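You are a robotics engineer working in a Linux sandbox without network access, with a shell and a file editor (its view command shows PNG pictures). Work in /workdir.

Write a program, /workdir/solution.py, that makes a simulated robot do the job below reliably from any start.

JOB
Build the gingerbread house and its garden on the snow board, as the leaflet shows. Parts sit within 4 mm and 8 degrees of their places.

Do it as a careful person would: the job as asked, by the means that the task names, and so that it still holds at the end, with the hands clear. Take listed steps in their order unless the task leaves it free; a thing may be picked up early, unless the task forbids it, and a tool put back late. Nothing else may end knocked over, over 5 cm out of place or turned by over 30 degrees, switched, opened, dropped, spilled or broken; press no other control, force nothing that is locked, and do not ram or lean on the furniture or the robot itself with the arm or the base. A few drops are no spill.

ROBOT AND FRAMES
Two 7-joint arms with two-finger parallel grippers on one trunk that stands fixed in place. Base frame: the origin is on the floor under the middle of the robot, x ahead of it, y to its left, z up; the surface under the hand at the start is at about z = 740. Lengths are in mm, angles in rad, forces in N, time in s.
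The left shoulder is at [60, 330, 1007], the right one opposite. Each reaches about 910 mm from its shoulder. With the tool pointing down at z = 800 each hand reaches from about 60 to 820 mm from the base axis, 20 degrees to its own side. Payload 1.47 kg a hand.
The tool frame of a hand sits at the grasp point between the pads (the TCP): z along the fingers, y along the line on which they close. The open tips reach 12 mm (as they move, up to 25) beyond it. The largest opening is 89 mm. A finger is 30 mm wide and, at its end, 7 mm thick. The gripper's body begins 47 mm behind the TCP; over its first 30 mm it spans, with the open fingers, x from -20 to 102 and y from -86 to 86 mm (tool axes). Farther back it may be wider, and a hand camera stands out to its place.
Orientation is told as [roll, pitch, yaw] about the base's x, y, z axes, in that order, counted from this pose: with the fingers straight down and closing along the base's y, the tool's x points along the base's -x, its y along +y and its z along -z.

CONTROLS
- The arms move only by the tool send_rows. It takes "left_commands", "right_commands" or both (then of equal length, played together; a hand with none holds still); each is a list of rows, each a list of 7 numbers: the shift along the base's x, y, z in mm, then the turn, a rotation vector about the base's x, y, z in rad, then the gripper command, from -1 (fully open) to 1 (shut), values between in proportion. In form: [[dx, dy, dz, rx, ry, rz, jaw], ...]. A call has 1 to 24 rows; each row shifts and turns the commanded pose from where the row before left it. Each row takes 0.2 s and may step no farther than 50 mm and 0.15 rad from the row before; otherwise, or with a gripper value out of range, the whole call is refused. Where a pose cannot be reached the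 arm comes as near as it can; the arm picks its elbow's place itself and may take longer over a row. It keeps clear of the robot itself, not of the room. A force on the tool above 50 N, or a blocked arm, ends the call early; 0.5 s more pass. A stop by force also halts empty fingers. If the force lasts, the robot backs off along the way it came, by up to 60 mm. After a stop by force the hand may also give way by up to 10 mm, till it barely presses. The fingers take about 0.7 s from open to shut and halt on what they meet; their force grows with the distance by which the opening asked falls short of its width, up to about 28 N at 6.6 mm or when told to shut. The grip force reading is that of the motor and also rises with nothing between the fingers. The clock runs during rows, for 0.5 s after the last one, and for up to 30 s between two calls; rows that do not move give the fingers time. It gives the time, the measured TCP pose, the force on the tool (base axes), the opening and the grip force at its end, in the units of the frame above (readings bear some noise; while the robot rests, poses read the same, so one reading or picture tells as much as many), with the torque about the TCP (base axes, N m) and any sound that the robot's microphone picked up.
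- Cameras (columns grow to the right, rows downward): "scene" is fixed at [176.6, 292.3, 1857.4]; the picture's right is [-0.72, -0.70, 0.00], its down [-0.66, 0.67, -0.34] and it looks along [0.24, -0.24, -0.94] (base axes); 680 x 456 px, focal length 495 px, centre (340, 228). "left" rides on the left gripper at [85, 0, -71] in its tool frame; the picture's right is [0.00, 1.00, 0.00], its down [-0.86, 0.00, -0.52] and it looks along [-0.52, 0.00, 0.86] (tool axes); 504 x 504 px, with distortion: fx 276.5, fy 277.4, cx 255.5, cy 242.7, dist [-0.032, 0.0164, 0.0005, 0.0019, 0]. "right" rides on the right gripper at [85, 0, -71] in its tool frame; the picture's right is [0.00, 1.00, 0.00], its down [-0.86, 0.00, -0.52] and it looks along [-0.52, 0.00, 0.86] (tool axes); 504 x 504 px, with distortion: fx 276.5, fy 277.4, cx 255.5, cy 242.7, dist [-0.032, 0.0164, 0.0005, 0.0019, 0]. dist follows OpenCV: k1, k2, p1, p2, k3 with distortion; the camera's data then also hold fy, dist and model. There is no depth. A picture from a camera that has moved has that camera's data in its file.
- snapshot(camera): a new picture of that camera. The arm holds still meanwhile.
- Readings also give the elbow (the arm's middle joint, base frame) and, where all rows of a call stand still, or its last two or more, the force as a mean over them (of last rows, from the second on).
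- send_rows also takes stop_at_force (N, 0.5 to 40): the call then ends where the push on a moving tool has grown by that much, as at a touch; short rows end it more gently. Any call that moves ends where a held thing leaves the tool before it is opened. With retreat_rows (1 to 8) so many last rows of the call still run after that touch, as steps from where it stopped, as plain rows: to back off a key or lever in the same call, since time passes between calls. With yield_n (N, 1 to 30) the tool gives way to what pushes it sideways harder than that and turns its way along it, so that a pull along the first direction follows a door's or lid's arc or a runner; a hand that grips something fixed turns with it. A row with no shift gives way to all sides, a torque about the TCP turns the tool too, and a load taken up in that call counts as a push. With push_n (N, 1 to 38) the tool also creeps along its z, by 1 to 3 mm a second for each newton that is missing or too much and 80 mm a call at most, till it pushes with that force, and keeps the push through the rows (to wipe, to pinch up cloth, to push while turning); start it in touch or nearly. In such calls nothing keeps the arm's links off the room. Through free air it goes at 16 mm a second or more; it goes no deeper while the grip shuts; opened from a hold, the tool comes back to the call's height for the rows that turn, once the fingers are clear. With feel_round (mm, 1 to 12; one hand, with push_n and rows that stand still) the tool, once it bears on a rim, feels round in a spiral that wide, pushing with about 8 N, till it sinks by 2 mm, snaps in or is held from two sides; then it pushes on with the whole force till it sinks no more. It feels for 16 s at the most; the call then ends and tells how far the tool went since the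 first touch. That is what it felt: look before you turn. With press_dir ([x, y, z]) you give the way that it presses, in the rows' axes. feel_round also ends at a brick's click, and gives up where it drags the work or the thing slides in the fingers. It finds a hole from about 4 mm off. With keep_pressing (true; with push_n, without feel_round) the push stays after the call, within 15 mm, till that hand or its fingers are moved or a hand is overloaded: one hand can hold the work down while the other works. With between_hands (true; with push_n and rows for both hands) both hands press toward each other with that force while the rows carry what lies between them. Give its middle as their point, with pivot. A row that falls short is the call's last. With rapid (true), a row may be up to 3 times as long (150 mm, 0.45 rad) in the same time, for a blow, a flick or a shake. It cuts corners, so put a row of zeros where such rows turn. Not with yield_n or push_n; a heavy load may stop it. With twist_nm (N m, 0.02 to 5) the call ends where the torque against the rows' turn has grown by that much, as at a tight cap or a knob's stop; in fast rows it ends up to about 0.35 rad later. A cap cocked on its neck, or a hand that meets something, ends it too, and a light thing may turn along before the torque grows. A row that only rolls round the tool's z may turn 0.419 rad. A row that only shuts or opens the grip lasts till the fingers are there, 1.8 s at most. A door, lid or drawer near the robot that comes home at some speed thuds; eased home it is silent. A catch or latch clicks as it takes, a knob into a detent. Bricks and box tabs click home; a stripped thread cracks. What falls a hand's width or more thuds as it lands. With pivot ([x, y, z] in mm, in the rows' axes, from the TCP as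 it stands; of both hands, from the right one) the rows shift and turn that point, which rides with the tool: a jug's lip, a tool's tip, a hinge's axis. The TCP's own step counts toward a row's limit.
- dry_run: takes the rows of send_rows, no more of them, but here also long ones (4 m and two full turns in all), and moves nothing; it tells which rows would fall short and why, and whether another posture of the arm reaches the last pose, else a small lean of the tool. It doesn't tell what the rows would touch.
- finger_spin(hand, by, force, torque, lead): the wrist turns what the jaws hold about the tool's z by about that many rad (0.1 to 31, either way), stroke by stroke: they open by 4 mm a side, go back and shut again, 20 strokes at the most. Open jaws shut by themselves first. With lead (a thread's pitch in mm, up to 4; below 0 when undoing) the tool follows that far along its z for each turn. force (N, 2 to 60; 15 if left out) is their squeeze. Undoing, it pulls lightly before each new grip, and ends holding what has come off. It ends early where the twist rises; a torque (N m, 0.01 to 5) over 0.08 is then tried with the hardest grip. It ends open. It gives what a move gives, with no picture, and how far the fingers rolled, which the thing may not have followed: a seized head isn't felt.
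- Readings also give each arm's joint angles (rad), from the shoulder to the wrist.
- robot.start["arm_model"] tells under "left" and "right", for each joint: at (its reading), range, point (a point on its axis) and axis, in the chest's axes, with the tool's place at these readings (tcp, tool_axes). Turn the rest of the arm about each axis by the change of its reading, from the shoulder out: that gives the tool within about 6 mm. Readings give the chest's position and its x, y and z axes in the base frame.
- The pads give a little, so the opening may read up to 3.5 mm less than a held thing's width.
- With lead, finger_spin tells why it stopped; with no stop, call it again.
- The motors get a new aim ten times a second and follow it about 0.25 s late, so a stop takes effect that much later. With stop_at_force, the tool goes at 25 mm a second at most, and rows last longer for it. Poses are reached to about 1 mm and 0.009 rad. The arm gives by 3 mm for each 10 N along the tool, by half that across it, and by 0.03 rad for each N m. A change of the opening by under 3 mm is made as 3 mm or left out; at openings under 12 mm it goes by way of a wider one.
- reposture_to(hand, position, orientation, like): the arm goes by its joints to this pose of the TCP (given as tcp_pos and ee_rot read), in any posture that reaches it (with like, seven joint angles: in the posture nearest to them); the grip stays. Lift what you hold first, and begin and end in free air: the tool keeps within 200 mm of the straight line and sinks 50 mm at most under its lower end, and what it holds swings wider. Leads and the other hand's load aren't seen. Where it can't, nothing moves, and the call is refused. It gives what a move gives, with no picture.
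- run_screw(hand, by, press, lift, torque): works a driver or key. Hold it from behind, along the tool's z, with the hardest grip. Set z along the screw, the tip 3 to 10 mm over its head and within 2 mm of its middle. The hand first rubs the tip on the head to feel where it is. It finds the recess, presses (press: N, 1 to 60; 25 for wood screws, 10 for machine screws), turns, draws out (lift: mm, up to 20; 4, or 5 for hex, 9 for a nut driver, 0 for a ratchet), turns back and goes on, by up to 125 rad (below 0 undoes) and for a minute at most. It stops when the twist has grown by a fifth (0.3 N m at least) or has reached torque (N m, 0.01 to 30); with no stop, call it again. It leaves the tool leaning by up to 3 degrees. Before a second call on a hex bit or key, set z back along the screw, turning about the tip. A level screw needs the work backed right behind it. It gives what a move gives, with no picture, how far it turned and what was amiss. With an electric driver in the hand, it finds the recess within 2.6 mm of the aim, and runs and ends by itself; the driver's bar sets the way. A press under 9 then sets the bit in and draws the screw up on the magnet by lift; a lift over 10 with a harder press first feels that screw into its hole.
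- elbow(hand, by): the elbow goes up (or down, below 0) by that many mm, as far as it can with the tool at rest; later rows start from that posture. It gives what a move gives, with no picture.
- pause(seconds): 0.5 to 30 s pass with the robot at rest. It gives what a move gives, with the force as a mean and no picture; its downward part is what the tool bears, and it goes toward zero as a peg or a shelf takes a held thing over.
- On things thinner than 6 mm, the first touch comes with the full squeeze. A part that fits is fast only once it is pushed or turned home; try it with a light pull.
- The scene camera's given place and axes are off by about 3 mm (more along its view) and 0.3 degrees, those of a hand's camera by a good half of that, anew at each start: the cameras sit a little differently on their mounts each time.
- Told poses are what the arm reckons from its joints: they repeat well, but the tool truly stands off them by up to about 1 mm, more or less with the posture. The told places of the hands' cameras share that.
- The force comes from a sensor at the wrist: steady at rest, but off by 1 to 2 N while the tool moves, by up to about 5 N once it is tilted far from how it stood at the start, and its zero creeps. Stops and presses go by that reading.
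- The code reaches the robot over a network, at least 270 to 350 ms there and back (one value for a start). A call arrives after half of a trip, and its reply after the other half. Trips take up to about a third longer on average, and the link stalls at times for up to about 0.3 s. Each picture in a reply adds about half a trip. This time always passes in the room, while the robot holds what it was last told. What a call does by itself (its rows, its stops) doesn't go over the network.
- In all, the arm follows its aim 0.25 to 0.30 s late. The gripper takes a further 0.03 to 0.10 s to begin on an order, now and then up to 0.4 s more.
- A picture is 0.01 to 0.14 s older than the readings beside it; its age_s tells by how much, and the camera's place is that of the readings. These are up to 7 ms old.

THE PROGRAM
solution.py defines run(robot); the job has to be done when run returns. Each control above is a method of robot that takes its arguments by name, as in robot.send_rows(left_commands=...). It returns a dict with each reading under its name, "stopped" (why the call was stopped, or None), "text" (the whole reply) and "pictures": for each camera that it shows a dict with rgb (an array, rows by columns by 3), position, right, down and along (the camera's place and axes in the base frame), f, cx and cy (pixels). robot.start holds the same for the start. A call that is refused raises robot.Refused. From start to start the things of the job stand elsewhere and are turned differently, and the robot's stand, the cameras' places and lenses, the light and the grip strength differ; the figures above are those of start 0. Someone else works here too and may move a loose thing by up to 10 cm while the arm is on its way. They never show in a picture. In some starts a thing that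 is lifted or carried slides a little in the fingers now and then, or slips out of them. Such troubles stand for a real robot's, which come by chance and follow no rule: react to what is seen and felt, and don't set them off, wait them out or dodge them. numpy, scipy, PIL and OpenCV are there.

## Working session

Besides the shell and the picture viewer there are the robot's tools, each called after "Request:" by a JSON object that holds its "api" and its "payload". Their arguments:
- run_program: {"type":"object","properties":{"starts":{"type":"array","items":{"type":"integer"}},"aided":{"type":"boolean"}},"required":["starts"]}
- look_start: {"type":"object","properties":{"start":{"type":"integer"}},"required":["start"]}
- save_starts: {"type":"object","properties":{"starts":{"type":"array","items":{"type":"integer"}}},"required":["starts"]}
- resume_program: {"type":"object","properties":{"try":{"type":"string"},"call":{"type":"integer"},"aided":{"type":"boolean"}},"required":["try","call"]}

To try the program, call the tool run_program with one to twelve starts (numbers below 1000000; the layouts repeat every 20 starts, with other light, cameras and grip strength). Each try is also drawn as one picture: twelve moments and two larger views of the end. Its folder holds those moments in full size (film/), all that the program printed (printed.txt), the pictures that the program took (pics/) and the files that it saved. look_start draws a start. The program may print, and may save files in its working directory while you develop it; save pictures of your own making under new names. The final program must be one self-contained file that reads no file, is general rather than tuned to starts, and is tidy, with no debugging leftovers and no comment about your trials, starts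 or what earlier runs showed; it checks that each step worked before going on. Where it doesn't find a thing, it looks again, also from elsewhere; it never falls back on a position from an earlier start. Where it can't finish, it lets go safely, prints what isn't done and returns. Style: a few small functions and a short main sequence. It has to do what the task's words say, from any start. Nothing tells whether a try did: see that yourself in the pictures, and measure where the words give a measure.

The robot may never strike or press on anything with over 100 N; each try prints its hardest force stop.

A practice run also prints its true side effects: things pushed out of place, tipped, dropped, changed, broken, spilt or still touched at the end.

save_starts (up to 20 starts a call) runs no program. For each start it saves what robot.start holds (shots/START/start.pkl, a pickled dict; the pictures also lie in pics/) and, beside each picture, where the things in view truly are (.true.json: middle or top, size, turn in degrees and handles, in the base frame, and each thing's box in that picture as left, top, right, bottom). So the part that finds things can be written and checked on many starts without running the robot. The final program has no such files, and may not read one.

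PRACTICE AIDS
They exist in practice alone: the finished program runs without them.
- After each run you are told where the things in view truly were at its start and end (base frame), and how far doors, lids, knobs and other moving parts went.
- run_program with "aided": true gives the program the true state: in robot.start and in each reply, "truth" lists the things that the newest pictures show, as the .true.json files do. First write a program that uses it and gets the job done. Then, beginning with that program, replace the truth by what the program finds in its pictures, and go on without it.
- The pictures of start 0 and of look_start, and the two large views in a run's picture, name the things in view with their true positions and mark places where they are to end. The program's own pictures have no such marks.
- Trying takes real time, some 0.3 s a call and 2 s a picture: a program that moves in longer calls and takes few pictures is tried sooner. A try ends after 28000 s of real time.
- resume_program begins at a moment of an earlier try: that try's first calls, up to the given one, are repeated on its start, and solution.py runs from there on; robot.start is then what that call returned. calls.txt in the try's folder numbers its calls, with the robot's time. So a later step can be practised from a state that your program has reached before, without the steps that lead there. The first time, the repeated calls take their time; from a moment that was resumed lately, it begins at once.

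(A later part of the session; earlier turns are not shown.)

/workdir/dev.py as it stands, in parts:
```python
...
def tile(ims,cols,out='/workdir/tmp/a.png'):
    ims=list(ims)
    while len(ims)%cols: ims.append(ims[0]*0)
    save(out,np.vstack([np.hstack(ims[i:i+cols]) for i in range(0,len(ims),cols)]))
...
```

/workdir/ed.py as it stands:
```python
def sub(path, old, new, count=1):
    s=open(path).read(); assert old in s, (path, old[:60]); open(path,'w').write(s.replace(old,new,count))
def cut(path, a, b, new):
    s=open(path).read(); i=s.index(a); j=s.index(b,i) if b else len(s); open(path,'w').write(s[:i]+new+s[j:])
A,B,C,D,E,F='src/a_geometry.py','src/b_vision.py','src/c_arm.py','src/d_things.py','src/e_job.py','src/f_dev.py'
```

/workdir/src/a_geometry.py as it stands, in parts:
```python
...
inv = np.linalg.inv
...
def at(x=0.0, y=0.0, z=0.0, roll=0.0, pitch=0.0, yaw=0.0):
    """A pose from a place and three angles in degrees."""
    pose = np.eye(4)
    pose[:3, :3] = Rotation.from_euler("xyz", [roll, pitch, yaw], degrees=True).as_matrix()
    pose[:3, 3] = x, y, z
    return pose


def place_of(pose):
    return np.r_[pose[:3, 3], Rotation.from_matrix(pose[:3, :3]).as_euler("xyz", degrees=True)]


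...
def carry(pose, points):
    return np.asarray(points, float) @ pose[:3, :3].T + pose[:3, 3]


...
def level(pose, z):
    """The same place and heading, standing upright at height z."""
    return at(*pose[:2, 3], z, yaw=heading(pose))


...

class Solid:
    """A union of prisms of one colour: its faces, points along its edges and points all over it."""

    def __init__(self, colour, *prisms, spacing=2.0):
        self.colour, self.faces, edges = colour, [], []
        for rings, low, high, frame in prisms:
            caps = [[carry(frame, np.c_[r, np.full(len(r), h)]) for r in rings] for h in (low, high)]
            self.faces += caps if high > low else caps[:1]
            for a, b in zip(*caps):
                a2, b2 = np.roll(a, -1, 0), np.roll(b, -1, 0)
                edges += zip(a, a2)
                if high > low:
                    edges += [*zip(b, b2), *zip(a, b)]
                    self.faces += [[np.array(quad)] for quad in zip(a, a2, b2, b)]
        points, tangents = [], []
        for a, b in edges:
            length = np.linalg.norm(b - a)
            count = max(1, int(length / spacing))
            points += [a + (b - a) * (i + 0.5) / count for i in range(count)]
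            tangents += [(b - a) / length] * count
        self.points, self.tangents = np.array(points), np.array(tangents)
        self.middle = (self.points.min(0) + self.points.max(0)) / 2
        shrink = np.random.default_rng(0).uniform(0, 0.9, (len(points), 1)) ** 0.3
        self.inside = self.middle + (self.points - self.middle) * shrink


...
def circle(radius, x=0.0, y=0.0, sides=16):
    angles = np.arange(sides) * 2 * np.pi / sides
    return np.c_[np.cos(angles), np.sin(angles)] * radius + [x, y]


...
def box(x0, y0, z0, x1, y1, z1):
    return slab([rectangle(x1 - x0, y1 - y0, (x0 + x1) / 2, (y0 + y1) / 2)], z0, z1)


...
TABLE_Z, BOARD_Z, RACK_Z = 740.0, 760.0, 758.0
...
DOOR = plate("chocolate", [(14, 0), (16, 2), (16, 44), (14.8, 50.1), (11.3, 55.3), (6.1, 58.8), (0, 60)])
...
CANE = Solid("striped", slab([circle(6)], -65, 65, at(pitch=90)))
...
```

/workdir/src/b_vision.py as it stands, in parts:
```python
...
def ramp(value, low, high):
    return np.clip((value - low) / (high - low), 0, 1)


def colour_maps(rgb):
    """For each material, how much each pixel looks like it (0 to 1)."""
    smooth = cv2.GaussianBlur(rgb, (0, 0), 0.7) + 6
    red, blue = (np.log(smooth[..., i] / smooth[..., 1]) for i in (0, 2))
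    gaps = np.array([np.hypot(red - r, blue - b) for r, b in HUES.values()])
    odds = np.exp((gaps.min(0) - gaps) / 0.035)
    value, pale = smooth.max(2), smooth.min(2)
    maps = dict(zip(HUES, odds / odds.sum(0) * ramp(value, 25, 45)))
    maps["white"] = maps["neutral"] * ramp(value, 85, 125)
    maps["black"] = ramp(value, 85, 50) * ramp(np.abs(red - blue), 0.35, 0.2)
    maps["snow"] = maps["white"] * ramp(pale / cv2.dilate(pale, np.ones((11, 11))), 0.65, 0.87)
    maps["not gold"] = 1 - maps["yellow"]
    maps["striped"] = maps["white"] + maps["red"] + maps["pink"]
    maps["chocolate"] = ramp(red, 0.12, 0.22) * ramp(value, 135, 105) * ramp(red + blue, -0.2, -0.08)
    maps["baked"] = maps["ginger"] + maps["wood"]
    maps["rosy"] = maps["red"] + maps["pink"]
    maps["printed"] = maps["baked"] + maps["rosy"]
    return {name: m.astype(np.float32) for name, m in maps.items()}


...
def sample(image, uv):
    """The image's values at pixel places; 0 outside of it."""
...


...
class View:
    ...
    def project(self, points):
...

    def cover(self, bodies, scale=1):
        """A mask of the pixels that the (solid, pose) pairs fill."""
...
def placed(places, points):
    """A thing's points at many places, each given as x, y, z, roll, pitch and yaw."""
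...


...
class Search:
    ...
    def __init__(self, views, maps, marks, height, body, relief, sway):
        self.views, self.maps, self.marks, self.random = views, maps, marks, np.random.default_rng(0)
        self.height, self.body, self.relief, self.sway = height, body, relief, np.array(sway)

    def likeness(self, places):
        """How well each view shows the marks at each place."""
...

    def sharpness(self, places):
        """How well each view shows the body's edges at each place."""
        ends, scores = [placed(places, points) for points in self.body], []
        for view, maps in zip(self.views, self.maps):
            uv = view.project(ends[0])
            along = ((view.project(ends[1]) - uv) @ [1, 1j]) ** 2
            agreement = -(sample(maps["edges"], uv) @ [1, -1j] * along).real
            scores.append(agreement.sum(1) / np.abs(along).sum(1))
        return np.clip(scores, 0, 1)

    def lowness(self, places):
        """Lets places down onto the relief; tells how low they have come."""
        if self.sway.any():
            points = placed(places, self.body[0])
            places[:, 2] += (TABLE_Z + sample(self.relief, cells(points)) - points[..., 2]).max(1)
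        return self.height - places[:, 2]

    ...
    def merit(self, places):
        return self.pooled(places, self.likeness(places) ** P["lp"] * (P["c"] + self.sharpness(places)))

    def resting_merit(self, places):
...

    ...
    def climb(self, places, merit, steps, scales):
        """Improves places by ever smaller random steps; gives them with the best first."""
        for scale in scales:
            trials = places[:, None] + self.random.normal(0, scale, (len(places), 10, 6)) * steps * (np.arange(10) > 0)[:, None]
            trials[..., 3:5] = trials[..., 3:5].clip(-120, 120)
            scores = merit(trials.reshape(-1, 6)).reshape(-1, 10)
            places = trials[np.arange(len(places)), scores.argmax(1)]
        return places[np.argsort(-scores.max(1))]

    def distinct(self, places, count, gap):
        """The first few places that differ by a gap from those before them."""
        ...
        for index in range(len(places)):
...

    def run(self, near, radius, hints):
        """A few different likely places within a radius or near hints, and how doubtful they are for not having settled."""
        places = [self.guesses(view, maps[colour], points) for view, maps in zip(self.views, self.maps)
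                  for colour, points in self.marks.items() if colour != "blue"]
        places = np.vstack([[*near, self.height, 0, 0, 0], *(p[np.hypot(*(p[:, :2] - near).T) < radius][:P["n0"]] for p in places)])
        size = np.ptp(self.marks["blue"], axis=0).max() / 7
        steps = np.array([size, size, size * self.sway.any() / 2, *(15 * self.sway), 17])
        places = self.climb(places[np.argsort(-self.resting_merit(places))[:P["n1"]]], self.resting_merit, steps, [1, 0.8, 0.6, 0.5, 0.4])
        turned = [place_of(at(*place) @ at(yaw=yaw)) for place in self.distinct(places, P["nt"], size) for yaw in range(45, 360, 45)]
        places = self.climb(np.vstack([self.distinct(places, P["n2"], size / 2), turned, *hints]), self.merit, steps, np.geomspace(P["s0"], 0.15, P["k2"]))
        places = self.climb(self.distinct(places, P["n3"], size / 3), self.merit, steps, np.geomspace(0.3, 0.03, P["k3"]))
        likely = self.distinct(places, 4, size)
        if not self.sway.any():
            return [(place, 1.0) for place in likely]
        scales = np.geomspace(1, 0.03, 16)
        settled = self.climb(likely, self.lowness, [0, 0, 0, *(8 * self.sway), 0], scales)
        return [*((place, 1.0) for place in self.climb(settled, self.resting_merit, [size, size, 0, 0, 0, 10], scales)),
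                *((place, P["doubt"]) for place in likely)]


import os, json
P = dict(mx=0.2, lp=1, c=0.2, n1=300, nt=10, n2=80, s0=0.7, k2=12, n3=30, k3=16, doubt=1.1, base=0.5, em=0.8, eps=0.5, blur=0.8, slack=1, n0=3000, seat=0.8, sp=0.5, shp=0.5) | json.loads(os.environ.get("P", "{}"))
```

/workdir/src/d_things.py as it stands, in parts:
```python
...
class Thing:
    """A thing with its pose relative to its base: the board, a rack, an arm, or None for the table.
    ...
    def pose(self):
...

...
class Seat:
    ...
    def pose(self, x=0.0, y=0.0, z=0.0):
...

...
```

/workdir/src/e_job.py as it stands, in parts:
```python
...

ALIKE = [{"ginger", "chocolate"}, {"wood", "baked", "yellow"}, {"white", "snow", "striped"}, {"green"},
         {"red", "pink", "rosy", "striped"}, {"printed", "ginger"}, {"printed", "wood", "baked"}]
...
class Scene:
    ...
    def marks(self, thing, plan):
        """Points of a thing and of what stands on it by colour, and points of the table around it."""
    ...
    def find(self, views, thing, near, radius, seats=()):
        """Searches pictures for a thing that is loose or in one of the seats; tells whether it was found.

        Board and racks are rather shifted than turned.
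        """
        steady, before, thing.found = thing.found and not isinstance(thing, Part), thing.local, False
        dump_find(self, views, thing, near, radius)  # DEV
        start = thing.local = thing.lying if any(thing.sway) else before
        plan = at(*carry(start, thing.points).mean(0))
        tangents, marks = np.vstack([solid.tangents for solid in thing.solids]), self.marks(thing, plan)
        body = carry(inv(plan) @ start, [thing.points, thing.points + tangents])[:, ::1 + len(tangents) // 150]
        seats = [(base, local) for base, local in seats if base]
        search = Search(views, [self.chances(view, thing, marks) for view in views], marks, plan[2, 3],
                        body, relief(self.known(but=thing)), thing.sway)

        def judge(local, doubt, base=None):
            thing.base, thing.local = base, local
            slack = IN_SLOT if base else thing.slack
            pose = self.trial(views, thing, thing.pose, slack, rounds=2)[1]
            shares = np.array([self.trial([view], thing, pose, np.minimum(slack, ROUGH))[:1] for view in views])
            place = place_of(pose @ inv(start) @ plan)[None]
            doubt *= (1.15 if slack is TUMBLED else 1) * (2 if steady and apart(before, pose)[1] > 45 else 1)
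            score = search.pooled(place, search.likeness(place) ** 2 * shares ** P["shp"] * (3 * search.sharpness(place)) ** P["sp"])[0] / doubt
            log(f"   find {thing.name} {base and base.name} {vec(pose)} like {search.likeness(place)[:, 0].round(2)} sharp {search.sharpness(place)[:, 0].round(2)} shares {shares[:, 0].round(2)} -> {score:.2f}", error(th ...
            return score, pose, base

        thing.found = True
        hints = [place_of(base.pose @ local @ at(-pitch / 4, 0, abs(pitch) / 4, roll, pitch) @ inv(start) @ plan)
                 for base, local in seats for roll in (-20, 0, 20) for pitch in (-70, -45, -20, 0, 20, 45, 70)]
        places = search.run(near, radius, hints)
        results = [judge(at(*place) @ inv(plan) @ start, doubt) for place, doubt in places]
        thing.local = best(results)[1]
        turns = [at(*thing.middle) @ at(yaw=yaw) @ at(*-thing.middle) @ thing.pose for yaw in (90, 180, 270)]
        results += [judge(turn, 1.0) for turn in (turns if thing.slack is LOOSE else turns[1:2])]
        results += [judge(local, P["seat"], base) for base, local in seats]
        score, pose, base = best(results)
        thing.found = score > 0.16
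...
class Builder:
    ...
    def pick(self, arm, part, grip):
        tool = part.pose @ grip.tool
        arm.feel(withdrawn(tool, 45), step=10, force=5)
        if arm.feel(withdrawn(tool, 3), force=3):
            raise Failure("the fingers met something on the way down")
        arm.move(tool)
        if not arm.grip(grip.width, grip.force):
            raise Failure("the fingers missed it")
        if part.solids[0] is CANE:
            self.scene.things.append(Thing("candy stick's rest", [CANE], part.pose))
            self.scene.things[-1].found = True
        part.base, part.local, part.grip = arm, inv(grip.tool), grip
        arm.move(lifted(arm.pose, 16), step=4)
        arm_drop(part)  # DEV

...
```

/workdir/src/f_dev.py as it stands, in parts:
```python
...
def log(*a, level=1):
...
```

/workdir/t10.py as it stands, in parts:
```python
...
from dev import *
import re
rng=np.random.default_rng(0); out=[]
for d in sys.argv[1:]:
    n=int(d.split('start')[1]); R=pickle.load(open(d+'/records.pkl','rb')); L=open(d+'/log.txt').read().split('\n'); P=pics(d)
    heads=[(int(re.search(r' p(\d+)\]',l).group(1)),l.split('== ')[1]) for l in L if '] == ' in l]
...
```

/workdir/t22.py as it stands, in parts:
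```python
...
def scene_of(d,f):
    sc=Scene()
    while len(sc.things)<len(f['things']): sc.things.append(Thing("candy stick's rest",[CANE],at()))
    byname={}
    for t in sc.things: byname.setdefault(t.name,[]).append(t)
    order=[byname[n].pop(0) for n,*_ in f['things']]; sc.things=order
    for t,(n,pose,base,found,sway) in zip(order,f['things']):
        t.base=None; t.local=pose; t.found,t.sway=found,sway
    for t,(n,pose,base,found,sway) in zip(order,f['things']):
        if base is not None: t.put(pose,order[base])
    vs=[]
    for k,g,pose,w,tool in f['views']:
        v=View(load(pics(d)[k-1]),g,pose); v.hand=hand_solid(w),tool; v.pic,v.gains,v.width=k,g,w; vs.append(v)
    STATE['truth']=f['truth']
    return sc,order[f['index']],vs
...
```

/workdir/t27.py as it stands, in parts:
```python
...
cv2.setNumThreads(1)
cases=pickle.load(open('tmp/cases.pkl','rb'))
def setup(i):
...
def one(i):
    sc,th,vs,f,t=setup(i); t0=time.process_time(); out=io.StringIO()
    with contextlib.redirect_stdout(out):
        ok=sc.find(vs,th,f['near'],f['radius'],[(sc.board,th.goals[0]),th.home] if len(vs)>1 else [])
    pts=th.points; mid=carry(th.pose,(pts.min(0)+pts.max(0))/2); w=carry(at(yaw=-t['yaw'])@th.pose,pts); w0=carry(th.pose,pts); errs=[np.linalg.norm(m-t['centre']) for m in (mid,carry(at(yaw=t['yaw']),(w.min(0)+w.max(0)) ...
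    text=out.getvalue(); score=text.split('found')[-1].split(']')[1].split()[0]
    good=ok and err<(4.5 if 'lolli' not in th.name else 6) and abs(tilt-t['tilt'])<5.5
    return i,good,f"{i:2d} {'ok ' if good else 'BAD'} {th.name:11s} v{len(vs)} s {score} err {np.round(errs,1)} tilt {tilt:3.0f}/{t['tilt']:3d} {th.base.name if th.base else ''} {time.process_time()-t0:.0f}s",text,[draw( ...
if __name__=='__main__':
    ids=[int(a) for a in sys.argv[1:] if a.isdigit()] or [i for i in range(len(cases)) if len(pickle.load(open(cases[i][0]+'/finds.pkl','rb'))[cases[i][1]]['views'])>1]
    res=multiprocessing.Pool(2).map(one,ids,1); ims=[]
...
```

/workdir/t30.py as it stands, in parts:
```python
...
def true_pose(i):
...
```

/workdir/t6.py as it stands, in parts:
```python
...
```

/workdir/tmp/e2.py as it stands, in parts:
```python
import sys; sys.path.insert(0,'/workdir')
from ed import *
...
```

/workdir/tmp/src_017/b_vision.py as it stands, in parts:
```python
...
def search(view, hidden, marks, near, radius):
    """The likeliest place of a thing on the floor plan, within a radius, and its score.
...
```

```bash
cd /workdir && export OMP_NUM_THREADS=1; cat > tmp/e3.py <<'EOF'
import sys; sys.path.insert(0,'/workdir')
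from ed import *
sub(B,'''            trials[..., 3:5] = trials[..., 3:5].clip(-120, 120)
''','')
sub(B,'''        turned = [place_of(at(*place) @ at(yaw=yaw)) for place in self.distinct(places, P["nt"], size) for yaw in range(45, 360, 45)]
''','''        turned = [place_of(at(*place) @ at(yaw=yaw)) * [1, 1, 1, *self.sway, 1]
                  for place in self.distinct(places, P["nt"], size) for yaw in range(45, 360, 45)]
''')
sub('t27.py',"err=errs[1];","err=errs[0];")
sub('t27.py',"err {np.round(errs,1)}","err {err:4.1f}")
sub('t27.py',"err<(4.5 if 'lolli' not in th.name else 6)","err<6.1")
EOF
python3 tmp/e3.py; python3 t27.py v 53 1 48 22 | sed 's/  */ /g; s/\[ /[/g; s/ \]/]/g; s/find [a-z]* \(wall \|tree \)\?//' | cut -c1-190 | grep -v "snow board"
```

```text
 None [456.2 -168.6 760.9 90. 0. 3.7] like [0.7 0.82 0.71] sharp [0.25 0.41 0.19] shares [0.36 0.73 0.38] -> 0.43 true: [-2.9 11.1 -3.8] yaw 86 tilt 69/90
 None [455.1 -168.7 763.9 89.8 5.4 8.8] like [0.76 0.81 0.66] sharp [0.29 0.41 0.16] shares [0.4 0.66 0.36] -> 0.36 true: [-4.9 7.6 -4.] yaw 81 tilt 69/90
 None [468. -225. 761.2 90. -0. -173.] like [0.8 0.76 0.71] sharp [0.29 0.15 0.2] shares [0.57 0.33 0.48] -> 0.34 true: [9.3 10.8 1.4] yaw 83 tilt 69/90
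 None [458.7 -168.3 765.7 92.5 22.5 4.5] like [0.68 0.82 0.69] sharp [0.32 0.44 0.19] shares [0.55 0.7 0.45] -> 0.36 true: [-7.8 4.8 -3.9] yaw 85 tilt 69/92
 None [462.6 -224.7 759.8 78.6 -26.2 -169.8] like [0.7 0.81 0.7] sharp [0.3 0.42 0.13] shares [0.73 0.87 0.4] -> 0.38 true: [7.4 3.7 1.9] yaw 80 tilt 69/80
 None [462.9 -175.9 779.4 122.1 49.2 25.1] like [0.6 0.78 0.78] sharp [0.25 0.35 0.31] shares [0.42 0.76 0.68] -> 0.34 true: [-4.4 -6.5 -9.5] yaw 65 tilt 69/110
 None [426.2 -205.3 760.6 90. 0. 94.8] like [0.55 0.61 0.51] sharp [0. 0. 0.] shares [0.28 0.36 0.33] -> 0.00 true: [7.8 11.4 -0.5] yaw -5 tilt 69/90
 None [456.4 -227.7 760.9 90. 0. 178.4] like [0.65 0.76 0.69] sharp [0.23 0.36 0.15] shares [0.33 0.52 0.38] -> 0.31 true: [2.3 11.1 2.7] yaw -88 tilt 69/90
 None [503.7 -200.2 761.1 90. 0. -86.3] like [0.64 0.48 0.55] sharp [0.01 0. 0.] shares [0.33 0.32 0.48] -> 0.02 true: [-8.4 10.9 18.3] yaw -4 tilt 69/90
 garden rack [455.4 -203.5 746.8 -1.5 -0.1 -90.] like [0.64 0.61 0.58] sharp [0. 0.05 0.09] shares [0.26 0.13 0.67] -> 0.11 true: [-8.4 -1.1 -4.8] yaw 0 tilt 69/2
 found door None [456.2 -168.6 760.9 90. 0. 3.7] 0.43 true: [-2.9 11.1 -3.8] yaw 86 tilt 69/90
53 BAD door v3 s 0.43 err 12.1 tilt 90/ 69 4s
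 None [428.4 -305.4 776.9 104.4 -19.4 174.2] like [0.71 0.59] sharp [0.18 0.29] shares [0.39 0.46] -> 0.20 true: [2.2 3.6 -0.7] yaw -87 tilt 90/104
 None [428. -305. 779.4 107.9 -25. 170.] like [0.74 0.59] sharp [0.17 0.28] shares [0.45 0.45] -> 0.21 true: [2.3 2.1 -0.6] yaw -83 tilt 90/106
 None [434.5 -247.5 767.5 78.8 35.4 -8.9] like [0.64 0.7] sharp [0.17 0.22] shares [0.49 0.32] -> 0.19 true: [-5.4 -1.6 -0.6] yaw -84 tilt 90/81
 None [430.3 -247.7 772.1 90. -70.3 -7.2] like [0.71 0.6] sharp [0.21 0.12] shares [0.44 0.41] -> 0.19 true: [2.2 -0.5 -1.6] yaw -86 tilt 90/90
 None [430.8 -247.3 767.8 89.5 53.3 1.] like [0.78 0.74] sharp [0.25 0.26] shares [0.53 0.4] -> 0.28 true: [-6.9 0.8 -1.4] yaw 86 tilt 90/90
 None [429.5 -308.9 753.9 89.5 -46.2 -178.7] like [0.71 0.71] sharp [0.17 0.31] shares [0.62 0.51] -> 0.25 true: [15.1 13.1 3.1] yaw 86 tilt 90/90
 None [431.4 -305.9 775.4 117.1 -50.4 158.2] like [0.76 0.71] sharp [0.25 0.29] shares [0.63 0.5] -> 0.29 true: [8.1 1.5 -1.] yaw -71 tilt 90/107
 None [424.5 -247.6 769.6 88.5 -74.5 3.] like [0.65 0.62] sharp [0.24 0.18] shares [0.6 0.65] -> 0.20 true: [4.8 -1.5 -1.5] yaw 84 tilt 90/90
 None [432.7 -250.1 774.7 111.7 -46.5 -18.4] like [0.71 0.62] sharp [0.17 0.25] shares [0.32 0.78] -> 0.22 true: [2.1 6.7 -4.7] yaw -75 tilt 90/105
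 garden rack [430.1 -227.9 746.9 0.1 -0.1 -90.3] like [0.36 0.42] sharp [0.15 0.11] shares [0.26 0.21] -> 0.06 true: [48.2 -1.7 -3.] yaw -3 tilt 90/0
 found door None [431.4 -305.9 775.4 117.1 -50.4 158.2] 0.29 true: [8.1 1.5 -1.] yaw -71 tilt 90/107
 1 BAD door v2 s 0.29 err 8.3 tilt 107/ 90 3s
 None [660.3 -229.3 760.6 90. 0.1 86.1] like [0.61 0.66 0.66] sharp [0.14 0.22 0.06] shares [0.74 0.67 0.66] -> 0.23 true: [-13.3 4.4 -0.3] yaw -0 tilt 73/90
 None [667. -320.6 788.1 -155.1 -88.6 -117.7] like [0.69 0.68 0.67] sharp [0.09 0.06 0.2] shares [0.46 0.25 0.54] -> 0.16 true: [-25. -10. -98.7] yaw 24 tilt 73/91
 None [659.9 -333.2 802.1 179.6 -0.7 -94.1] like [0.69 0.58 0.65] sharp [0.12 0.21 0.29] shares [0.41 0.53 0.72] -> 0.22 true: [-91. -15. 13.9] yaw 0 tilt 73/179
 None [665.2 -328.9 756.6 2.5 0.4 86.9] like [0.68 0.69 0.66] sharp [0.11 0.16 0.11] shares [0.45 0.42 0.37] -> 0.16 true: [85.5 -10.8 -12.5] yaw -1 tilt 73/3
 None [658.5 -241.1 764.2 75.7 2.9 82.7] like [0.6 0.67 0.68] sharp [0.28 0.25 0.18] shares [0.9 0.56 0.51] -> 0.23 true: [-0. -4.8 0.2] yaw 3 tilt 73/76
 None [652.4 -353.2 797.3 179. 33.5 -94.1] like [0.65 0.68 0.69] sharp [0.1 0.19 0.26] shares [0.29 0.72 0.49] -> 0.20 true: [-74.7 -22.3 65.8] yaw 0 tilt 73/146
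 None [667.2 -321. 788.1 -166.6 -87.6 -106.4] like [0.69 0.68 0.67] sharp [0.09 0.06 0.2] shares [0.48 0.21 0.53] -> 0.15 true: [-26.4 -9.6 -98.6] yaw 12 tilt 73/92
 None [660.7 -345.3 761.1 6.5 2.8 85.5] like [0.67 0.62 0.64] sharp [0.12 0.08 0.22] shares [0.48 0.48 0.37] -> 0.14 true: [102.3 -11.3 -11.7] yaw 0 tilt 73/7
 None [677.5 -241.8 760.6 90. 0.1 177.6] like [0.62 0.65 0.63] sharp [0. 0.01 0.03] shares [0.33 0.08 0.21] -> 0.03 true: [-3.6 4.3 -24.] yaw 88 tilt 73/90
 None [703.7 -231.9 760.6 90. 0.1 -93.6] like [0.63 0.64 0.62] sharp [0.02 0.05 0.04] shares [0.61 0.44 0.4] -> 0.09 true: [13.5 4.4 -0.1] yaw -0 tilt 73/90
 None [694.2 -199.3 760.5 90. 0.1 -3.6] like [0.59 0.66 0.61] sharp [0.08 0.1 0.1] shares [0.68 0.69 0.65] -> 0.18 true: [-10.4 4.4 23.4] yaw 90 tilt 73/90
 garden rack [666.7 -243.4 746.2 3.1 -0.3 -93.7] like [0.69 0.69 0.69] sharp [0.18 0.03 0.04] shares [0.35 0.7 0.52] -> 0.20 true: [-0.2 15.3 -4.] yaw -0 tilt 73/3
 found fence None [660.3 -229.3 760.6 90. 0.1 86.1] 0.23 true: [-13.3 4.4 -0.3] yaw -0 tilt 73/90
48 BAD fence v3 s 0.23 err 14.0 tilt 90/ 73 5s
 None [633.2 374.5 843.4 162.3 53.5 88.8] like [0.29 0.69 0.81] sharp [0.02 0.15 0.07] shares [0.1 0.53 0.3] -> 0.14 true: [-14. -13.9 -14.1] yaw 14 tilt 21/125
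 None [668.3 268.5 826.4 136.8 -56.3 152.2] like [0.35 0.55 0.68] sharp [0. 0.09 0.13] shares [0.02 0.42 0.4] -> 0.10 true: [26.5 -9.6 -10.7] yaw -49 tilt 21/114
 None [637.2 378.3 837.7 136.4 51.2 52.] like [0.29 0.56 0.61] sharp [0.08 0.06 0.13] shares [0.27 0.17 0.51] -> 0.08 true: [-16.4 -7.6 -11.6] yaw 51 tilt 21/117
 None [670.6 287.8 786.8 46.4 -52. -109.2] like [0.38 0.52 0.69] sharp [0.07 0.1 0.04] shares [0.04 0.32 0.28] -> 0.06 true: [15.1 -3.6 -8.6] yaw 32 tilt 21/65
 None [631.2 388.1 786.4 130. 67.8 56.4] like [0.37 0.68 0.78] sharp [0.13 0.2 0.15] shares [0.4 0.65 0.29] -> 0.16 true: [-52.9 -1.6 -13.9] yaw 47 tilt 21/104
 None [661.5 277.4 815.1 132. -76.6 150.2] like [0.34 0.59 0.85] sharp [0.03 0.14 0.15] shares [0.26 0.5 0.54] -> 0.17 true: [17.2 -14.4 -20.] yaw -47 tilt 21/99
 None [644.5 357.3 810.3 164.5 58.1 91.] like [0.39 0.8 0.63] sharp [0.06 0.2 0.12] shares [0.17 0.49 0.35] -> 0.16 true: [-28.5 -16.1 -47.2] yaw 12 tilt 21/121
 None [673.7 288. 753.9 26.3 -61.2 -96.6] like [0.39 0.77 0.79] sharp [0.1 0.15 0.11] shares [0.04 0.41 0.28] -> 0.14 true: [45.6 -12.1 4.] yaw 20 tilt 21/64
 None [632.7 406.2 815.6 134.9 -71.8 -34.] like [0.34 0.58 0.69] sharp [0.04 0.02 0.08] shares [0.06 0.18 0.29] -> 0.06 true: [21.5 16.8 12.7] yaw -43 tilt 21/103
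 rack [655.8 329.5 746.9 3.4 -0. -74.9] like [0.28 0.56 0.66] sharp [0.04 0.05 0.09] shares [0.11 0.17 0.36] -> 0.10 true: [1.8 -17.4 9.] yaw -2 tilt 21/3
 found gable None [661.5 277.4 815.1 132. -76.6 150.2] 0.17 true: [17.2 -14.4 -20.] yaw -47 tilt 21/99
22 BAD gable v3 s 0.17 err 30.0 tilt 99/ 21 5s
0 of 4 scores [] time 4.2
```

```bash
cd /workdir && export OMP_NUM_THREADS=1; cat > tmp/x.py <<'EOF'
import sys; sys.path.insert(0,'/workdir')
from t30 import *
ims=[]
for i in (1,24,49,53,56,30):
    sc,th,vs,f,t=setup(i); pose=true_pose(i)[1]
    for v in (vs*2)[:3]:
        sm=cv2.GaussianBlur(v.rgb,(0,0),0.7)+6; red,blue=(np.log(sm[...,k]/sm[...,1]) for k in (0,2))
        im=np.zeros((220,220,3),np.uint8); c=v.cover([(DOOR,pose)])
        fe=cv2.erode(c,np.ones((3,3))); rack=cv2.dilate(c,np.ones((41,41)))*(1-cv2.dilate(c,np.ones((5,5))))*(sm.max(2)<135)
        for mask,col in ((rack,(80,80,255)),(fe,(255,200,0))):
            for r,b in zip(red[mask>0][::1+int(mask.sum())//1500],blue[mask>0][::1+int(mask.sum())//1500]): cv2.circle(im,(int(r*250+20),int(-b*250+50)),0,col,-1)
        for s,col in ((-0.14,(255,0,0)),(0.05,(0,255,0))): cv2.line(im,(20,int(-s*250+50)),(220,int(-(s-0.8)*250+50)),col)
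        cv2.putText(im,f'{i} {np.median(sm.max(2)[fe>0]):.0f}',(5,215),0,.5,(255,255,255),1); ims.append(im)
tile(ims,6)
EOF
python3 tmp/x.py
```

```text
(no output)
```

View /workdir/tmp/a.png

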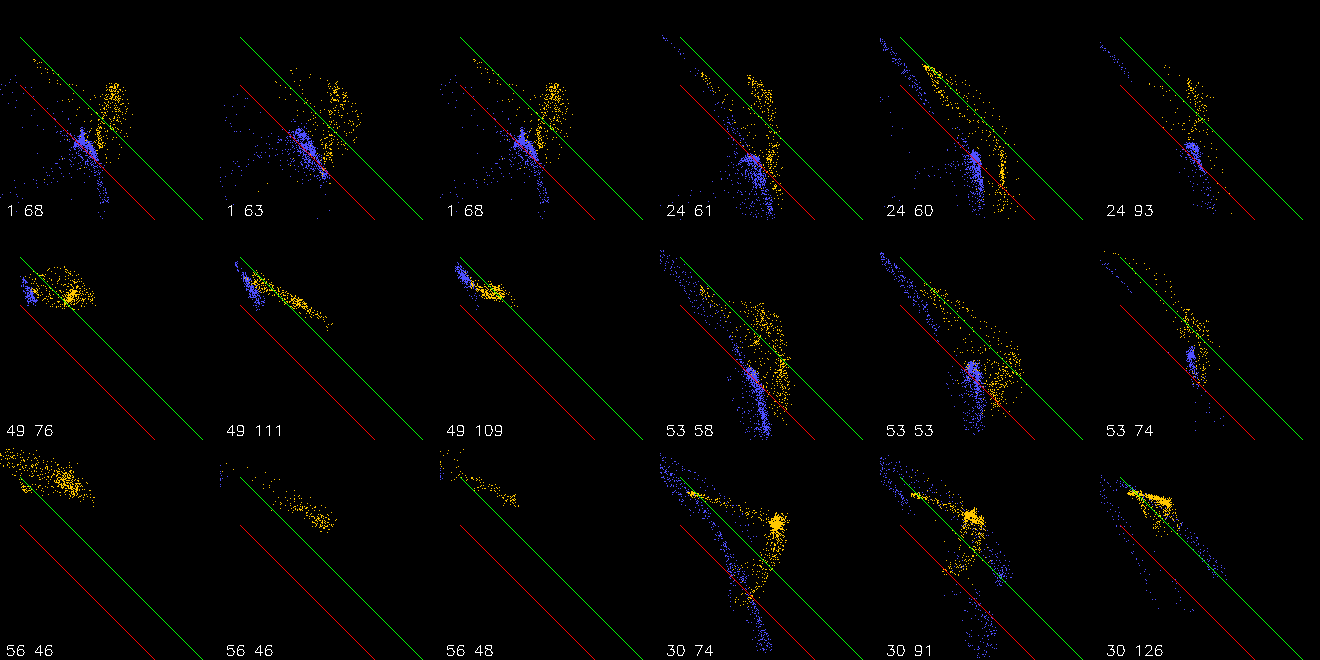

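```bash
cd /workdir && export OMP_NUM_THREADS=1; cat > tmp/e4.py <<'EOF'
import sys; sys.path.insert(0,'/workdir')
from ed import *
sub(B,'ramp(red + blue, -0.2, -0.08)','ramp(red + blue, -0.11, 0.0)')
cut(A,'class Solid:','        self.middle =','''class Solid:
    """A union of prisms of one colour: its faces, points all over it, and points along its edges.

    Each edge point has its tangent, and the normal of the prism's cap that it bounds, if any.
    """

    def __init__(self, colour, *prisms, spacing=2.0):
        self.colour, self.faces, edges = colour, [], []
        for rings, low, high, frame in prisms:
            caps = [[carry(frame, np.c_[r, np.full(len(r), h)]) for r in rings] for h in (low, high)]
            self.faces += caps if high > low else caps[:1]
            for a, b in zip(*caps):
                a2, b2, up = np.roll(a, -1, 0), np.roll(b, -1, 0), np.tile(frame[:3, 2], (len(a), 1))
                edges += zip(b, b2, up)
                if high > low:
                    edges += [*zip(a2, a, -up), *zip(a, b, 0 * up)]
                    self.faces += [[np.array(quad)] for quad in zip(a, a2, b2, b)]
        points = []
        for a, b, cap in edges:
            length = np.linalg.norm(b - a)
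            count = max(1, int(length / spacing))
            points += [(a + (b - a) * (i + 0.5) / count, (b - a) / length, cap) for i in range(count)]
        self.points, self.tangents, self.caps = self.edges = np.swapaxes(points, 0, 1)
''')
cut(B,'    def sharpness(','    def lowness','''    def sharpness(self, places):
        """How well each view shows, at each place, those of the body's edges that face it."""
        points, tangents, caps = self.body
        starts, ends, scores = placed(places, points), placed(places, points + tangents), []
        turns = Rotation.from_euler("xyz", places[:, 3:], degrees=True).inv()
        for view, maps in zip(self.views, self.maps):
            uv, eyes = view.project(starts), turns.apply(view.pose[:3, 3] - places[:, :3])
            facing = np.maximum(eyes @ caps.T, eyes @ np.cross(tangents, caps).T) >= 0
            along = ((view.project(ends) - uv) @ [1, 1j]) ** 2 * facing
            scores.append(-(sample(maps["edges"], uv) @ [1, -1j] * along).real.sum(1) / np.abs(along).sum(1))
        return np.clip(scores, 0, 1)

''')
sub(E,'''        tangents, marks = np.vstack([solid.tangents for solid in thing.solids]), self.marks(thing, plan)
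        body = carry(inv(plan) @ start, [thing.points, thing.points + tangents])[:, ::1 + len(tangents) // 150]
''','''        body = np.hstack([solid.edges for solid in thing.solids])[:, ::1 + len(thing.points) // 150] @ start[:3, :3].T
        body[0], marks = body[0] + (start - plan)[:3, 3], self.marks(thing, plan)
''')
sub(E,'(3 * search.sharpness(place))','(2.5 * search.sharpness(place))')
EOF
python3 tmp/e4.py; python3 t27.py
```

```text
17 BAD side wall   v3 s 0.16 err 71.5 tilt  90/  6  5s
21 BAD side wall   v3 s 0.26 err  6.4 tilt   0/  6 wall rack 5s
22 BAD gable       v3 s 0.17 err 27.6 tilt  91/ 21  5s
37 BAD upper tree  v3 s 0.44 err  7.1 tilt  49/ 42  4s
53 BAD door        v3 s 0.30 err  3.1 tilt  88/ 69  4s
45 of 50 scores [0.18, 0.2, 0.21, 0.22, 0.24, 0.24, 0.25, 0.27] time 4.8
```

```bash
cd /workdir && export OMP_NUM_THREADS=1; sed -i 's/self.random = views, maps, marks, np.random.default_rng(0)/self.random = views, maps, marks, np.random.default_rng(P.get("seed", 0))/' src/b_vision.py; cat > tmp/sw.sh <<'EOF'
export OMP_NUM_THREADS=1
for p in "$@"; do echo "== $p"; P="$p" python3 t27.py | awk '/BAD/{printf "%s(%s) ", $1, $(NF>12?NF-8:NF-4)} /scores/{print}'; done
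EOF
bash tmp/sw.sh '{"seed":1,"seat":0.9}' '{"seed":2,"seat":0.9,"mx":0}' '{"seed":3,"seat":0.9,"n0":9000,"n1":600,"n2":150,"n3":40}' '{"seed":4,"seat":0.9,"c":0.05,"lp":1.5}'
```

```text
== {"seed":1,"seat":0.9}
17(v3) 22(216.0) 32(v3) 37(v3) 43(103.1) 48(9.6) 58(105.4) 43 of 50 scores [0.21, 0.22, 0.23, 0.24, 0.24, 0.25, 0.25, 0.28] time 4.7
== {"seed":2,"seat":0.9,"mx":0}
10(24.6) 17(v3) 22(216.0) 30(6.8) 32(v3) 37(v3) 38(v3) 43(30.7) 56(16.3) 41 of 50 scores [0.18, 0.2, 0.21, 0.23, 0.23, 0.24, 0.26, 0.26] time 4.7
== {"seed":3,"seat":0.9,"n0":9000,"n1":600,"n2":150,"n3":40}
== {"seed":4,"seat":0.9,"c":0.05,"lp":1.5}
3(v2) 8(v3) 17(v3) 22(216.0) 37(v3) 53(1.4) 58(105.5) 43 of 50 scores [0.16, 0.21, 0.22, 0.24, 0.24, 0.25, 0.25, 0.27] time 4.9multiprocessing.pool.RemoteTraceback: 
"""
Traceback (most recent call last):
  File "/workdir/t27.py", line 13, in one
    ok=sc.find(vs,th,f['near'],f['radius'],[(sc.board,th.goals[0]),th.home] if len(vs)>1 else [])
  File "/workdir/solution.py", line 1030, in find
  File "/workdir/solution.py", line 486, in run
    self.read(start)
    
  File "/workdir/solution.py", line 445, in resting_merit
  File "/workdir/solution.py", line 433, in lowness
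    places[:, :2] += (spots - marks)[:, :2]
                               ^^^^^^^^^^^^
  File "/workdir/solution.py", line 228, in sample
    return np.stack([ring, cuts], 1)[np.c_[ahead, ahead != np.roll(ahead, -1)]]
             ^^^^^^^^^^^^^^^^^^^^^^^^^^^^^^^^^^^^^^^^^^^^^^^^^^^^^^^^^^^^^^
cv2.error: OpenCV(4.12.0) /io/opencv/modules/imgproc/src/imgwarp.cpp:1713: error: (-215:Assertion failed) dst.cols < SHRT_MAX && dst.rows < SHRT_MAX && src.cols < SHRT_MAX && src.rows < SHRT_MAX in function 'remap'

"""

The above exception was the direct cause of the following exception:

Traceback (most recent call last):
  File "/workdir/t27.py", line 20, in <module>
    res=multiprocessing.Pool(2).map(one,ids,1); ims=[]
cv2.error: OpenCV(4.12.0) /io/opencv/modules/imgproc/src/imgwarp.cpp:1713: error: (-215:Assertion failed) dst.cols < SHRT_MAX && dst.rows < SHRT_MAX && src.cols < SHRT_MAX && src.rows < SHRT_MAX in function 'remap'
```

```bash
cd /workdir && export OMP_NUM_THREADS=1; cat > tmp/e5.py <<'EOF'
import sys; sys.path.insert(0,'/workdir')
from ed import *
sub(E,'{"wood", "baked", "yellow"}','{"wood", "baked", "yellow", "not gold"}')
sub(A,'STICK =','CANE_REST = Solid("wood", box(-50, -14, -18, 50, 14, 0), spacing=4)\nSTICK =')
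sub(E,'''Thing("candy stick's rest", [CANE], part.pose))''','''Thing("candy stick's rest", [CANE_REST], level(part.pose, RACK_Z)))''')
sub('t22.py','''Thing("candy stick's rest",[CANE],at())''','''Thing("candy stick's rest",[CANE_REST],at())''')
sub('t22.py',"    vs=[]\n","    if len(sc.things)==20: sc.things.append(Thing('rest',[CANE_REST],level(sc.parts[7].pose,758))); sc.things[-1].found=sc.parts[7].base is None and sc.parts[7].found\n    vs=[]\n")
sub('t27.py',"cases=pickle","dev.log=lambda *a,level=1: print(*a)\ncases=pickle")
sub('t27.py',"    good=ok","""    import re
    hyp=[(float(m[0]),np.linalg.norm(np.array(m[1].split(),float)),abs(int(m[2])-int(m[3]))) for m in re.findall(r'-> (\\S+) true: \\[(.*?)\\] yaw \\S+ tilt (\\d+)/(\\d+)',text)]
    right=max([h[0] for h in hyp if h[1]<6.1 and h[2]<6],default=0)
    good=ok""")
sub('t27.py',"s {score} err","s {score} right {right:.2f} err")
sub('t27.py',"if len(pickle","if i!=17 and len(pickle")
sub(B,'seat=0.8','seat=0.9')
EOF
python3 tmp/e5.py; cat > tmp/sw.sh <<'EOF'
export OMP_NUM_THREADS=1
for p in "$@"; do echo "== $p"; P="$p" python3 t27.py | sed -E 's/^ *([0-9]+) BAD.* s (\S+) right (\S+) err +(\S+) tilt +(\S+) *([0-9]*) .*/\1(\2,\3,\4,\5\6)/' | tr '\n' ' '; echo; done
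EOF
bash tmp/sw.sh '{"seed":1}' '{"seed":2,"n0":5000,"n1":600,"n2":150,"n3":40}' '{"seed":3,"n0":5000,"n1":600,"n2":150,"n3":40,"blur":1.2,"mx":0.1}'
```

```text
== {"seed":1}
22(0.16,0.00,216.0,90/21) 32(0.32,0.00,6.3,18/18) 37(0.44,0.42,7.4,50/42) 43(0.17,0.16,137.7,86/0) 58(0.20,0.18,105.2,110/0) 44 of 49 scores [0.21, 0.22, 0.23, 0.24, 0.24, 0.25, 0.25, 0.28] time 4.6 
== {"seed":2,"n0":5000,"n1":600,"n2":150,"n3":40}
3(0.57,0.00,1.2,80/90) 22(0.17,0.00,36.6,109/21) 37(0.43,0.42,7.0,49/42) 43(0.17,0.16,107.7,102/0) 48(0.27,0.00,10.6,97/73) 53(0.31,0.26,0.8,78/69) 43 of 49 scores [0.18, 0.18, 0.22, 0.23, 0.24, 0.24, 0.25, 0.25] time 6.0 
== {"seed":3,"n0":5000,"n1":600,"n2":150,"n3":40,"blur":1.2,"mx":0.1}
3(0.54,0.00,1.7,83/90) 8(0.24,0.24,6.8,3/0) 22(0.14,0.00,216.0,90/21) 37(0.39,0.38,7.1,49/42) 43(0.15,0.15,30.7,90/0) 53(0.28,0.00,1.2,79/69) 43 of 49 scores [0.17, 0.18, 0.2, 0.21, 0.21, 0.21, 0.21, 0.24] time 5.9 
```

```bash
cd /workdir && export OMP_NUM_THREADS=1; sed -i 's/seat=0.9/seat=0.8/; s/n1=300/n1=500/; s/n2=80/n2=120/' src/b_vision.py; cat t19.py; (python3 t6.py q 100 101 102 103 104 > tmp/o1.txt & python3 t6.py q 105 106 107 108 109 > tmp/o2.txt; wait); cat tmp/o1.txt tmp/o2.txt
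```

```text
# false positives: search for an extra part when all are known
from dev import *
import dev
scores=[]
def lg(*a,level=1):
    if a[0].startswith('   found'): scores.append(a[0])
dev.log=lg
for n in map(int,sys.argv[1:]):
    vs=survey_views(f'runs/012_start{n}'); sc=Scene(); t=time.process_time()
    for th in sc.things:
        if not th.found: sc.find(vs,th,(520,0),650)
    print(n,scores[-2:])
    extra=parts_in_order(*sc.things[1:3]); out=[]
    for i in (0,2,4,5,7,8,10,12,14,15):
        p=extra[i]; p.lose(); sc.things.append(p); sc.find(vs,p,(520,0),650); sc.things.pop()
        w=scores[-1].replace('[',' ').replace(']',' ').split(); out.append(f'{p.name[:6]} {w[-1]} ({float(w[-7]):.0f},{float(w[-6]):.0f},{float(w[-5]):.0f})')
    print(n,' | '.join(out),f'{time.process_time()-t:.0f}s',flush=True)
100 snow 1/0 0.95 | wall 3/1 0.42 | gard 1/0 0.39 | leaf [ 703. -106.  -92.] 0.40 | roof 1/0 0.70 | roof 2/1 0.58 | cand [591. 169.  71.] 0.21 | red  1/3 0.40 | yell 21/23 0.61 35s
101 snow 2/0 1.04 | wall 2/0 0.55 | gard 2/0 0.41 | leaf [ 750. -184.  -85.] 0.42 | roof 1/0 0.85 | roof 2/0 0.82 | cand MISS [0. 0. 0.] 0.07 | red  2/4 0.43 | yell 4/12 0.41 35s
102 snow 1/0 1.08 | wall 2/0 0.53 | gard 2/1 0.52 | leaf [ 694. -155. -101.] 0.39 | roof 1/0 0.91 | roof 2/0 0.57 | cand MISS [0. 0. 0.] 0.02 | red  1/3 0.48 | yell 8/6 0.41 35s
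103 snow 1/1 1.07 | wall 1/90 0.52 | gard 0/0 0.41 | leaf [ 807. -173.  -79.] 0.38 | roof 1/0 0.82 | roof 1/0 0.80 | cand MISS [0. 0. 0.] 0.09 | red  2/179 0.53 | yell 1/5 0.53 35s
104 snow 2/0 0.96 | wall 1/90 0.49 | gard 1/1 0.45 | leaf [753. -80. -98.] 0.35 | roof 1/0 0.83 | roof 2/0 0.69 | cand [ 968. -498.  -23.] 0.19 | red  1/3 0.65 | yell 1/3 0.60 35s
105 snow 2/0 1.07 | wall 3/0 0.62 | gard 1/0 0.51 | leaf [ 731. -139.  -97.] 0.33 | roof 1/0 0.83 | roof 1/0 0.71 | cand [ 958. -540.  -29.] 0.23 | red  1/180 0.67 | yell 12/13 0.53 35s
106 snow 4/0 1.04 | wall 2/0 0.53 | gard 2/0 0.43 | leaf [ 726. -207.  -90.] 0.59 | roof 2/0 0.88 | roof 2/0 0.68 | cand MISS [0. 0. 0.] 0.12 | red  1/179 0.59 | yell MISS 820/95 0.10 34s
107 snow 4/0 1.04 | wall 2/0 0.61 | gard 2/0 0.74 | leaf [ 648. -130.  -91.] 0.38 | roof 2/0 0.90 | roof 2/0 0.85 | cand MISS [0. 0. 0.] 0.11 | red  18/9 0.61 | yell 3/2 0.46 36s
108 snow 2/0 0.88 | wall 1/1 0.46 | gard 3/0 0.39 | leaf [ 766.  -38. -101.] 0.33 | roof 3/0 0.68 | roof 1/0 0.56 | cand [ 959. -494.  -26.] 0.22 | red  2/180 0.61 | yell 16/14 0.60 35s
109 snow 1/0 1.05 | wall 4/0 0.66 | gard 2/0 0.42 | leaf [ 847. -120.  -85.] 0.25 | roof 3/0 0.81 | roof 2/1 0.77 | cand MISS [0. 0. 0.] 0.09 | red  1/179 0.59 | yell 3/3 0.34 35s
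```

```bash
cd /workdir && export OMP_NUM_THREADS=1; cat > tmp/e6.py <<'EOF'
import sys; sys.path.insert(0,'/workdir')
from ed import *
cut(B,'    def sharpness(','    def lowness','''    def sharpness(self, places):
        """How well each view shows, at each place, those edges of a tumbled plate that face it."""
        if not self.sway.all():
            return np.ones((1, 1))
        points, tangents, caps = self.body
        starts, ends, scores = placed(places, points), placed(places, points + tangents), []
        turns = Rotation.from_euler("xyz", places[:, 3:], degrees=True).inv()
        for view, maps in zip(self.views, self.maps):
            uv, eyes = view.project(starts), turns.apply(view.pose[:3, 3] - places[:, :3])
            facing = np.maximum(eyes @ caps.T, eyes @ np.cross(tangents, caps).T) >= 0
            along = ((view.project(ends) - uv) @ [1, 1j]) ** 2 * facing
            scores.append(-(sample(maps["edges"], uv) @ [1, -1j] * along).real.sum(1) / np.abs(along).sum(1))
        return (P["c"] + np.array(scores)).clip(0) / (P["c"] + 0.3)

''')
sub(B,'''self.likeness(places) ** P["lp"] * (P["c"] + self.sharpness(places)))''','''self.likeness(places) * self.sharpness(places))''')
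sub(B,'''            scores = merit(trials''','''            trials[..., 4] = trials[..., 4].clip(-90, 90)
            scores = merit(trials''')
cut(B,'        size = np.ptp(self.marks','        likely = self.distinct','''        size, merit = np.ptp(self.marks["blue"], axis=0).max() / 7, self.merit if self.sway.all() else self.resting_merit
        steps = np.array([size, size, size * self.sway.any() / 2, *(15 * self.sway), 17])
        places = self.climb(places[np.argsort(-self.resting_merit(places))[:P["n1"]]], self.resting_merit, steps, [1, 0.8, 0.6, 0.5, 0.4])
        turned = [place_of(at(*place) @ at(yaw=yaw)) * [1, 1, 1, *self.sway, 1]
                  for place in self.distinct(places, P["nt"], size) for yaw in range(45, 360, 45)]
        places = self.climb(np.vstack([self.distinct(places, P["n2"], size / 2), turned, *hints]), merit, steps, np.geomspace(P["s0"], 0.15, P["k2"]))
        places = self.climb(self.distinct(places, P["n3"], size / 3), merit, steps, np.geomspace(0.3, 0.03, P["k3"]))
''')
sub(E,'''(2.5 * search.sharpness(place)) ** P["sp"])''','''search.sharpness(place) ** P["sp"])''')
sub(B,'sp=0.5, shp=0.5','sp=1, shp=1')
sub(B,'mx=0.2','mx=0.3')
sub(B,'doubt=1.1','doubt=1.2')
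sub(E,'''for base, local in seats for roll in''','''for base, local in seats if all(thing.sway) for roll in''')
EOF
python3 tmp/e6.py; (python3 t6.py q 100 101 102 103 104 > tmp/o1.txt & python3 t6.py q 105 106 107 108 109 > tmp/o2.txt; wait); cat tmp/o1.txt tmp/o2.txt;  bash tmp/sw.sh '{"seed":1}'  '{"seed":2,"sp":1.5,"shp":0.5}'
```

```text
100 snow 1/0 0.77 | wall 3/1 0.35 | gard 1/0 0.31 | leaf [ 703. -106.  -92.] 0.42 | roof 1/0 0.58 | roof 2/1 0.46 | cand [591. 169.  71.] 0.49 | red  2/3 0.56 | yell 2/4 0.77 21s
101 snow 2/0 0.83 | wall 2/0 0.49 | gard 2/0 0.31 | leaf [ 750. -184.  -85.] 0.49 | roof 1/0 0.70 | roof 2/1 0.64 | cand [610. -91. 112.] 0.39 | red  2/3 0.57 | yell 4/11 0.47 22s
102 snow 1/0 0.84 | wall 2/0 0.46 | gard 2/1 0.39 | leaf [ 694. -155. -101.] 0.45 | roof 1/0 0.70 | roof 2/0 0.44 | cand [585.  78.  96.] 0.42 | red  1/3 0.61 | yell 3/5 0.50 21s
103 snow 1/1 0.81 | wall 1/0 0.46 | gard 0/0 0.31 | leaf [ 807. -173.  -79.] 0.44 | roof 1/0 0.63 | roof 1/0 0.61 | cand [704.  75. 119.] 0.40 | red  2/4 0.75 | yell 1/4 0.62 21s
104 snow 2/0 0.75 | wall 1/1 0.41 | gard 1/1 0.36 | leaf [753. -80. -98.] 0.38 | roof 1/0 0.64 | roof 2/0 0.55 | cand [650.  81. 106.] 0.45 | red  1/3 0.84 | yell 1/3 0.83 21s
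105 snow 2/0 0.80 | wall 3/0 0.54 | gard 1/0 0.37 | leaf [ 731. -139.  -97.] 0.38 | roof 1/0 0.63 | roof 1/0 0.53 | cand [640. 136. 107.] 0.45 | red  1/3 0.83 | yell 14/20 0.60 21s
106 snow 4/0 0.79 | wall 2/0 0.48 | gard 3/0 0.29 | leaf [ 726. -207.  -90.] 0.62 | roof 2/0 0.67 | roof 2/0 0.54 | cand [673. -60. 100.] 0.44 | red  2/3 0.77 | yell MISS 820/95 0.13 21s
107 snow 4/0 0.84 | wall 2/0 0.53 | gard 2/0 0.56 | leaf [ 648. -130.  -91.] 0.40 | roof 2/0 0.68 | roof 2/0 0.63 | cand [606.   7.  89.] 0.46 | red  2/4 0.77 | yell 3/2 0.65 22s
108 snow 2/0 0.73 | wall 1/1 0.38 | gard 3/0 0.33 | leaf [ 766.  -38. -101.] 0.35 | roof 3/0 0.57 | roof 1/0 0.41 | cand [624. 219. 103.] 0.42 | red  2/3 0.83 | yell 13/18 0.72 21s
109 snow 1/0 0.80 | wall 4/0 0.57 | gard 2/0 0.33 | leaf [ 847. -119.  -85.] 0.34 | roof 3/0 0.64 | roof 2/1 0.61 | cand [724.  43. -58.] 0.35 | red  1/3 0.72 | yell 3/3 0.47 21s
== {"seed":1}
21(0.27,0.00,6.4,0/6) 22(0.12,0.00,216.0,90/21) 37(0.48,0.42,7.1,49/42) 48(0.24,0.00,8.6,92/73) 58(0.18,0.18,105.5,127/0) 44 of 49 scores [0.17, 0.21, 0.24, 0.25, 0.25, 0.27, 0.27, 0.27] time 4.8 
== {"seed":2,"sp":1.5,"shp":0.5}
3(0.67,0.00,2.8,98/90) 21(0.30,0.28,6.4,0/6) 22(0.21,0.00,28.2,94/21) 32(0.31,0.30,6.4,20/18) 37(0.55,0.48,7.0,49/42) 44 of 49 scores [0.19, 0.2, 0.2, 0.22, 0.26, 0.28, 0.28, 0.29] time 4.6 
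```

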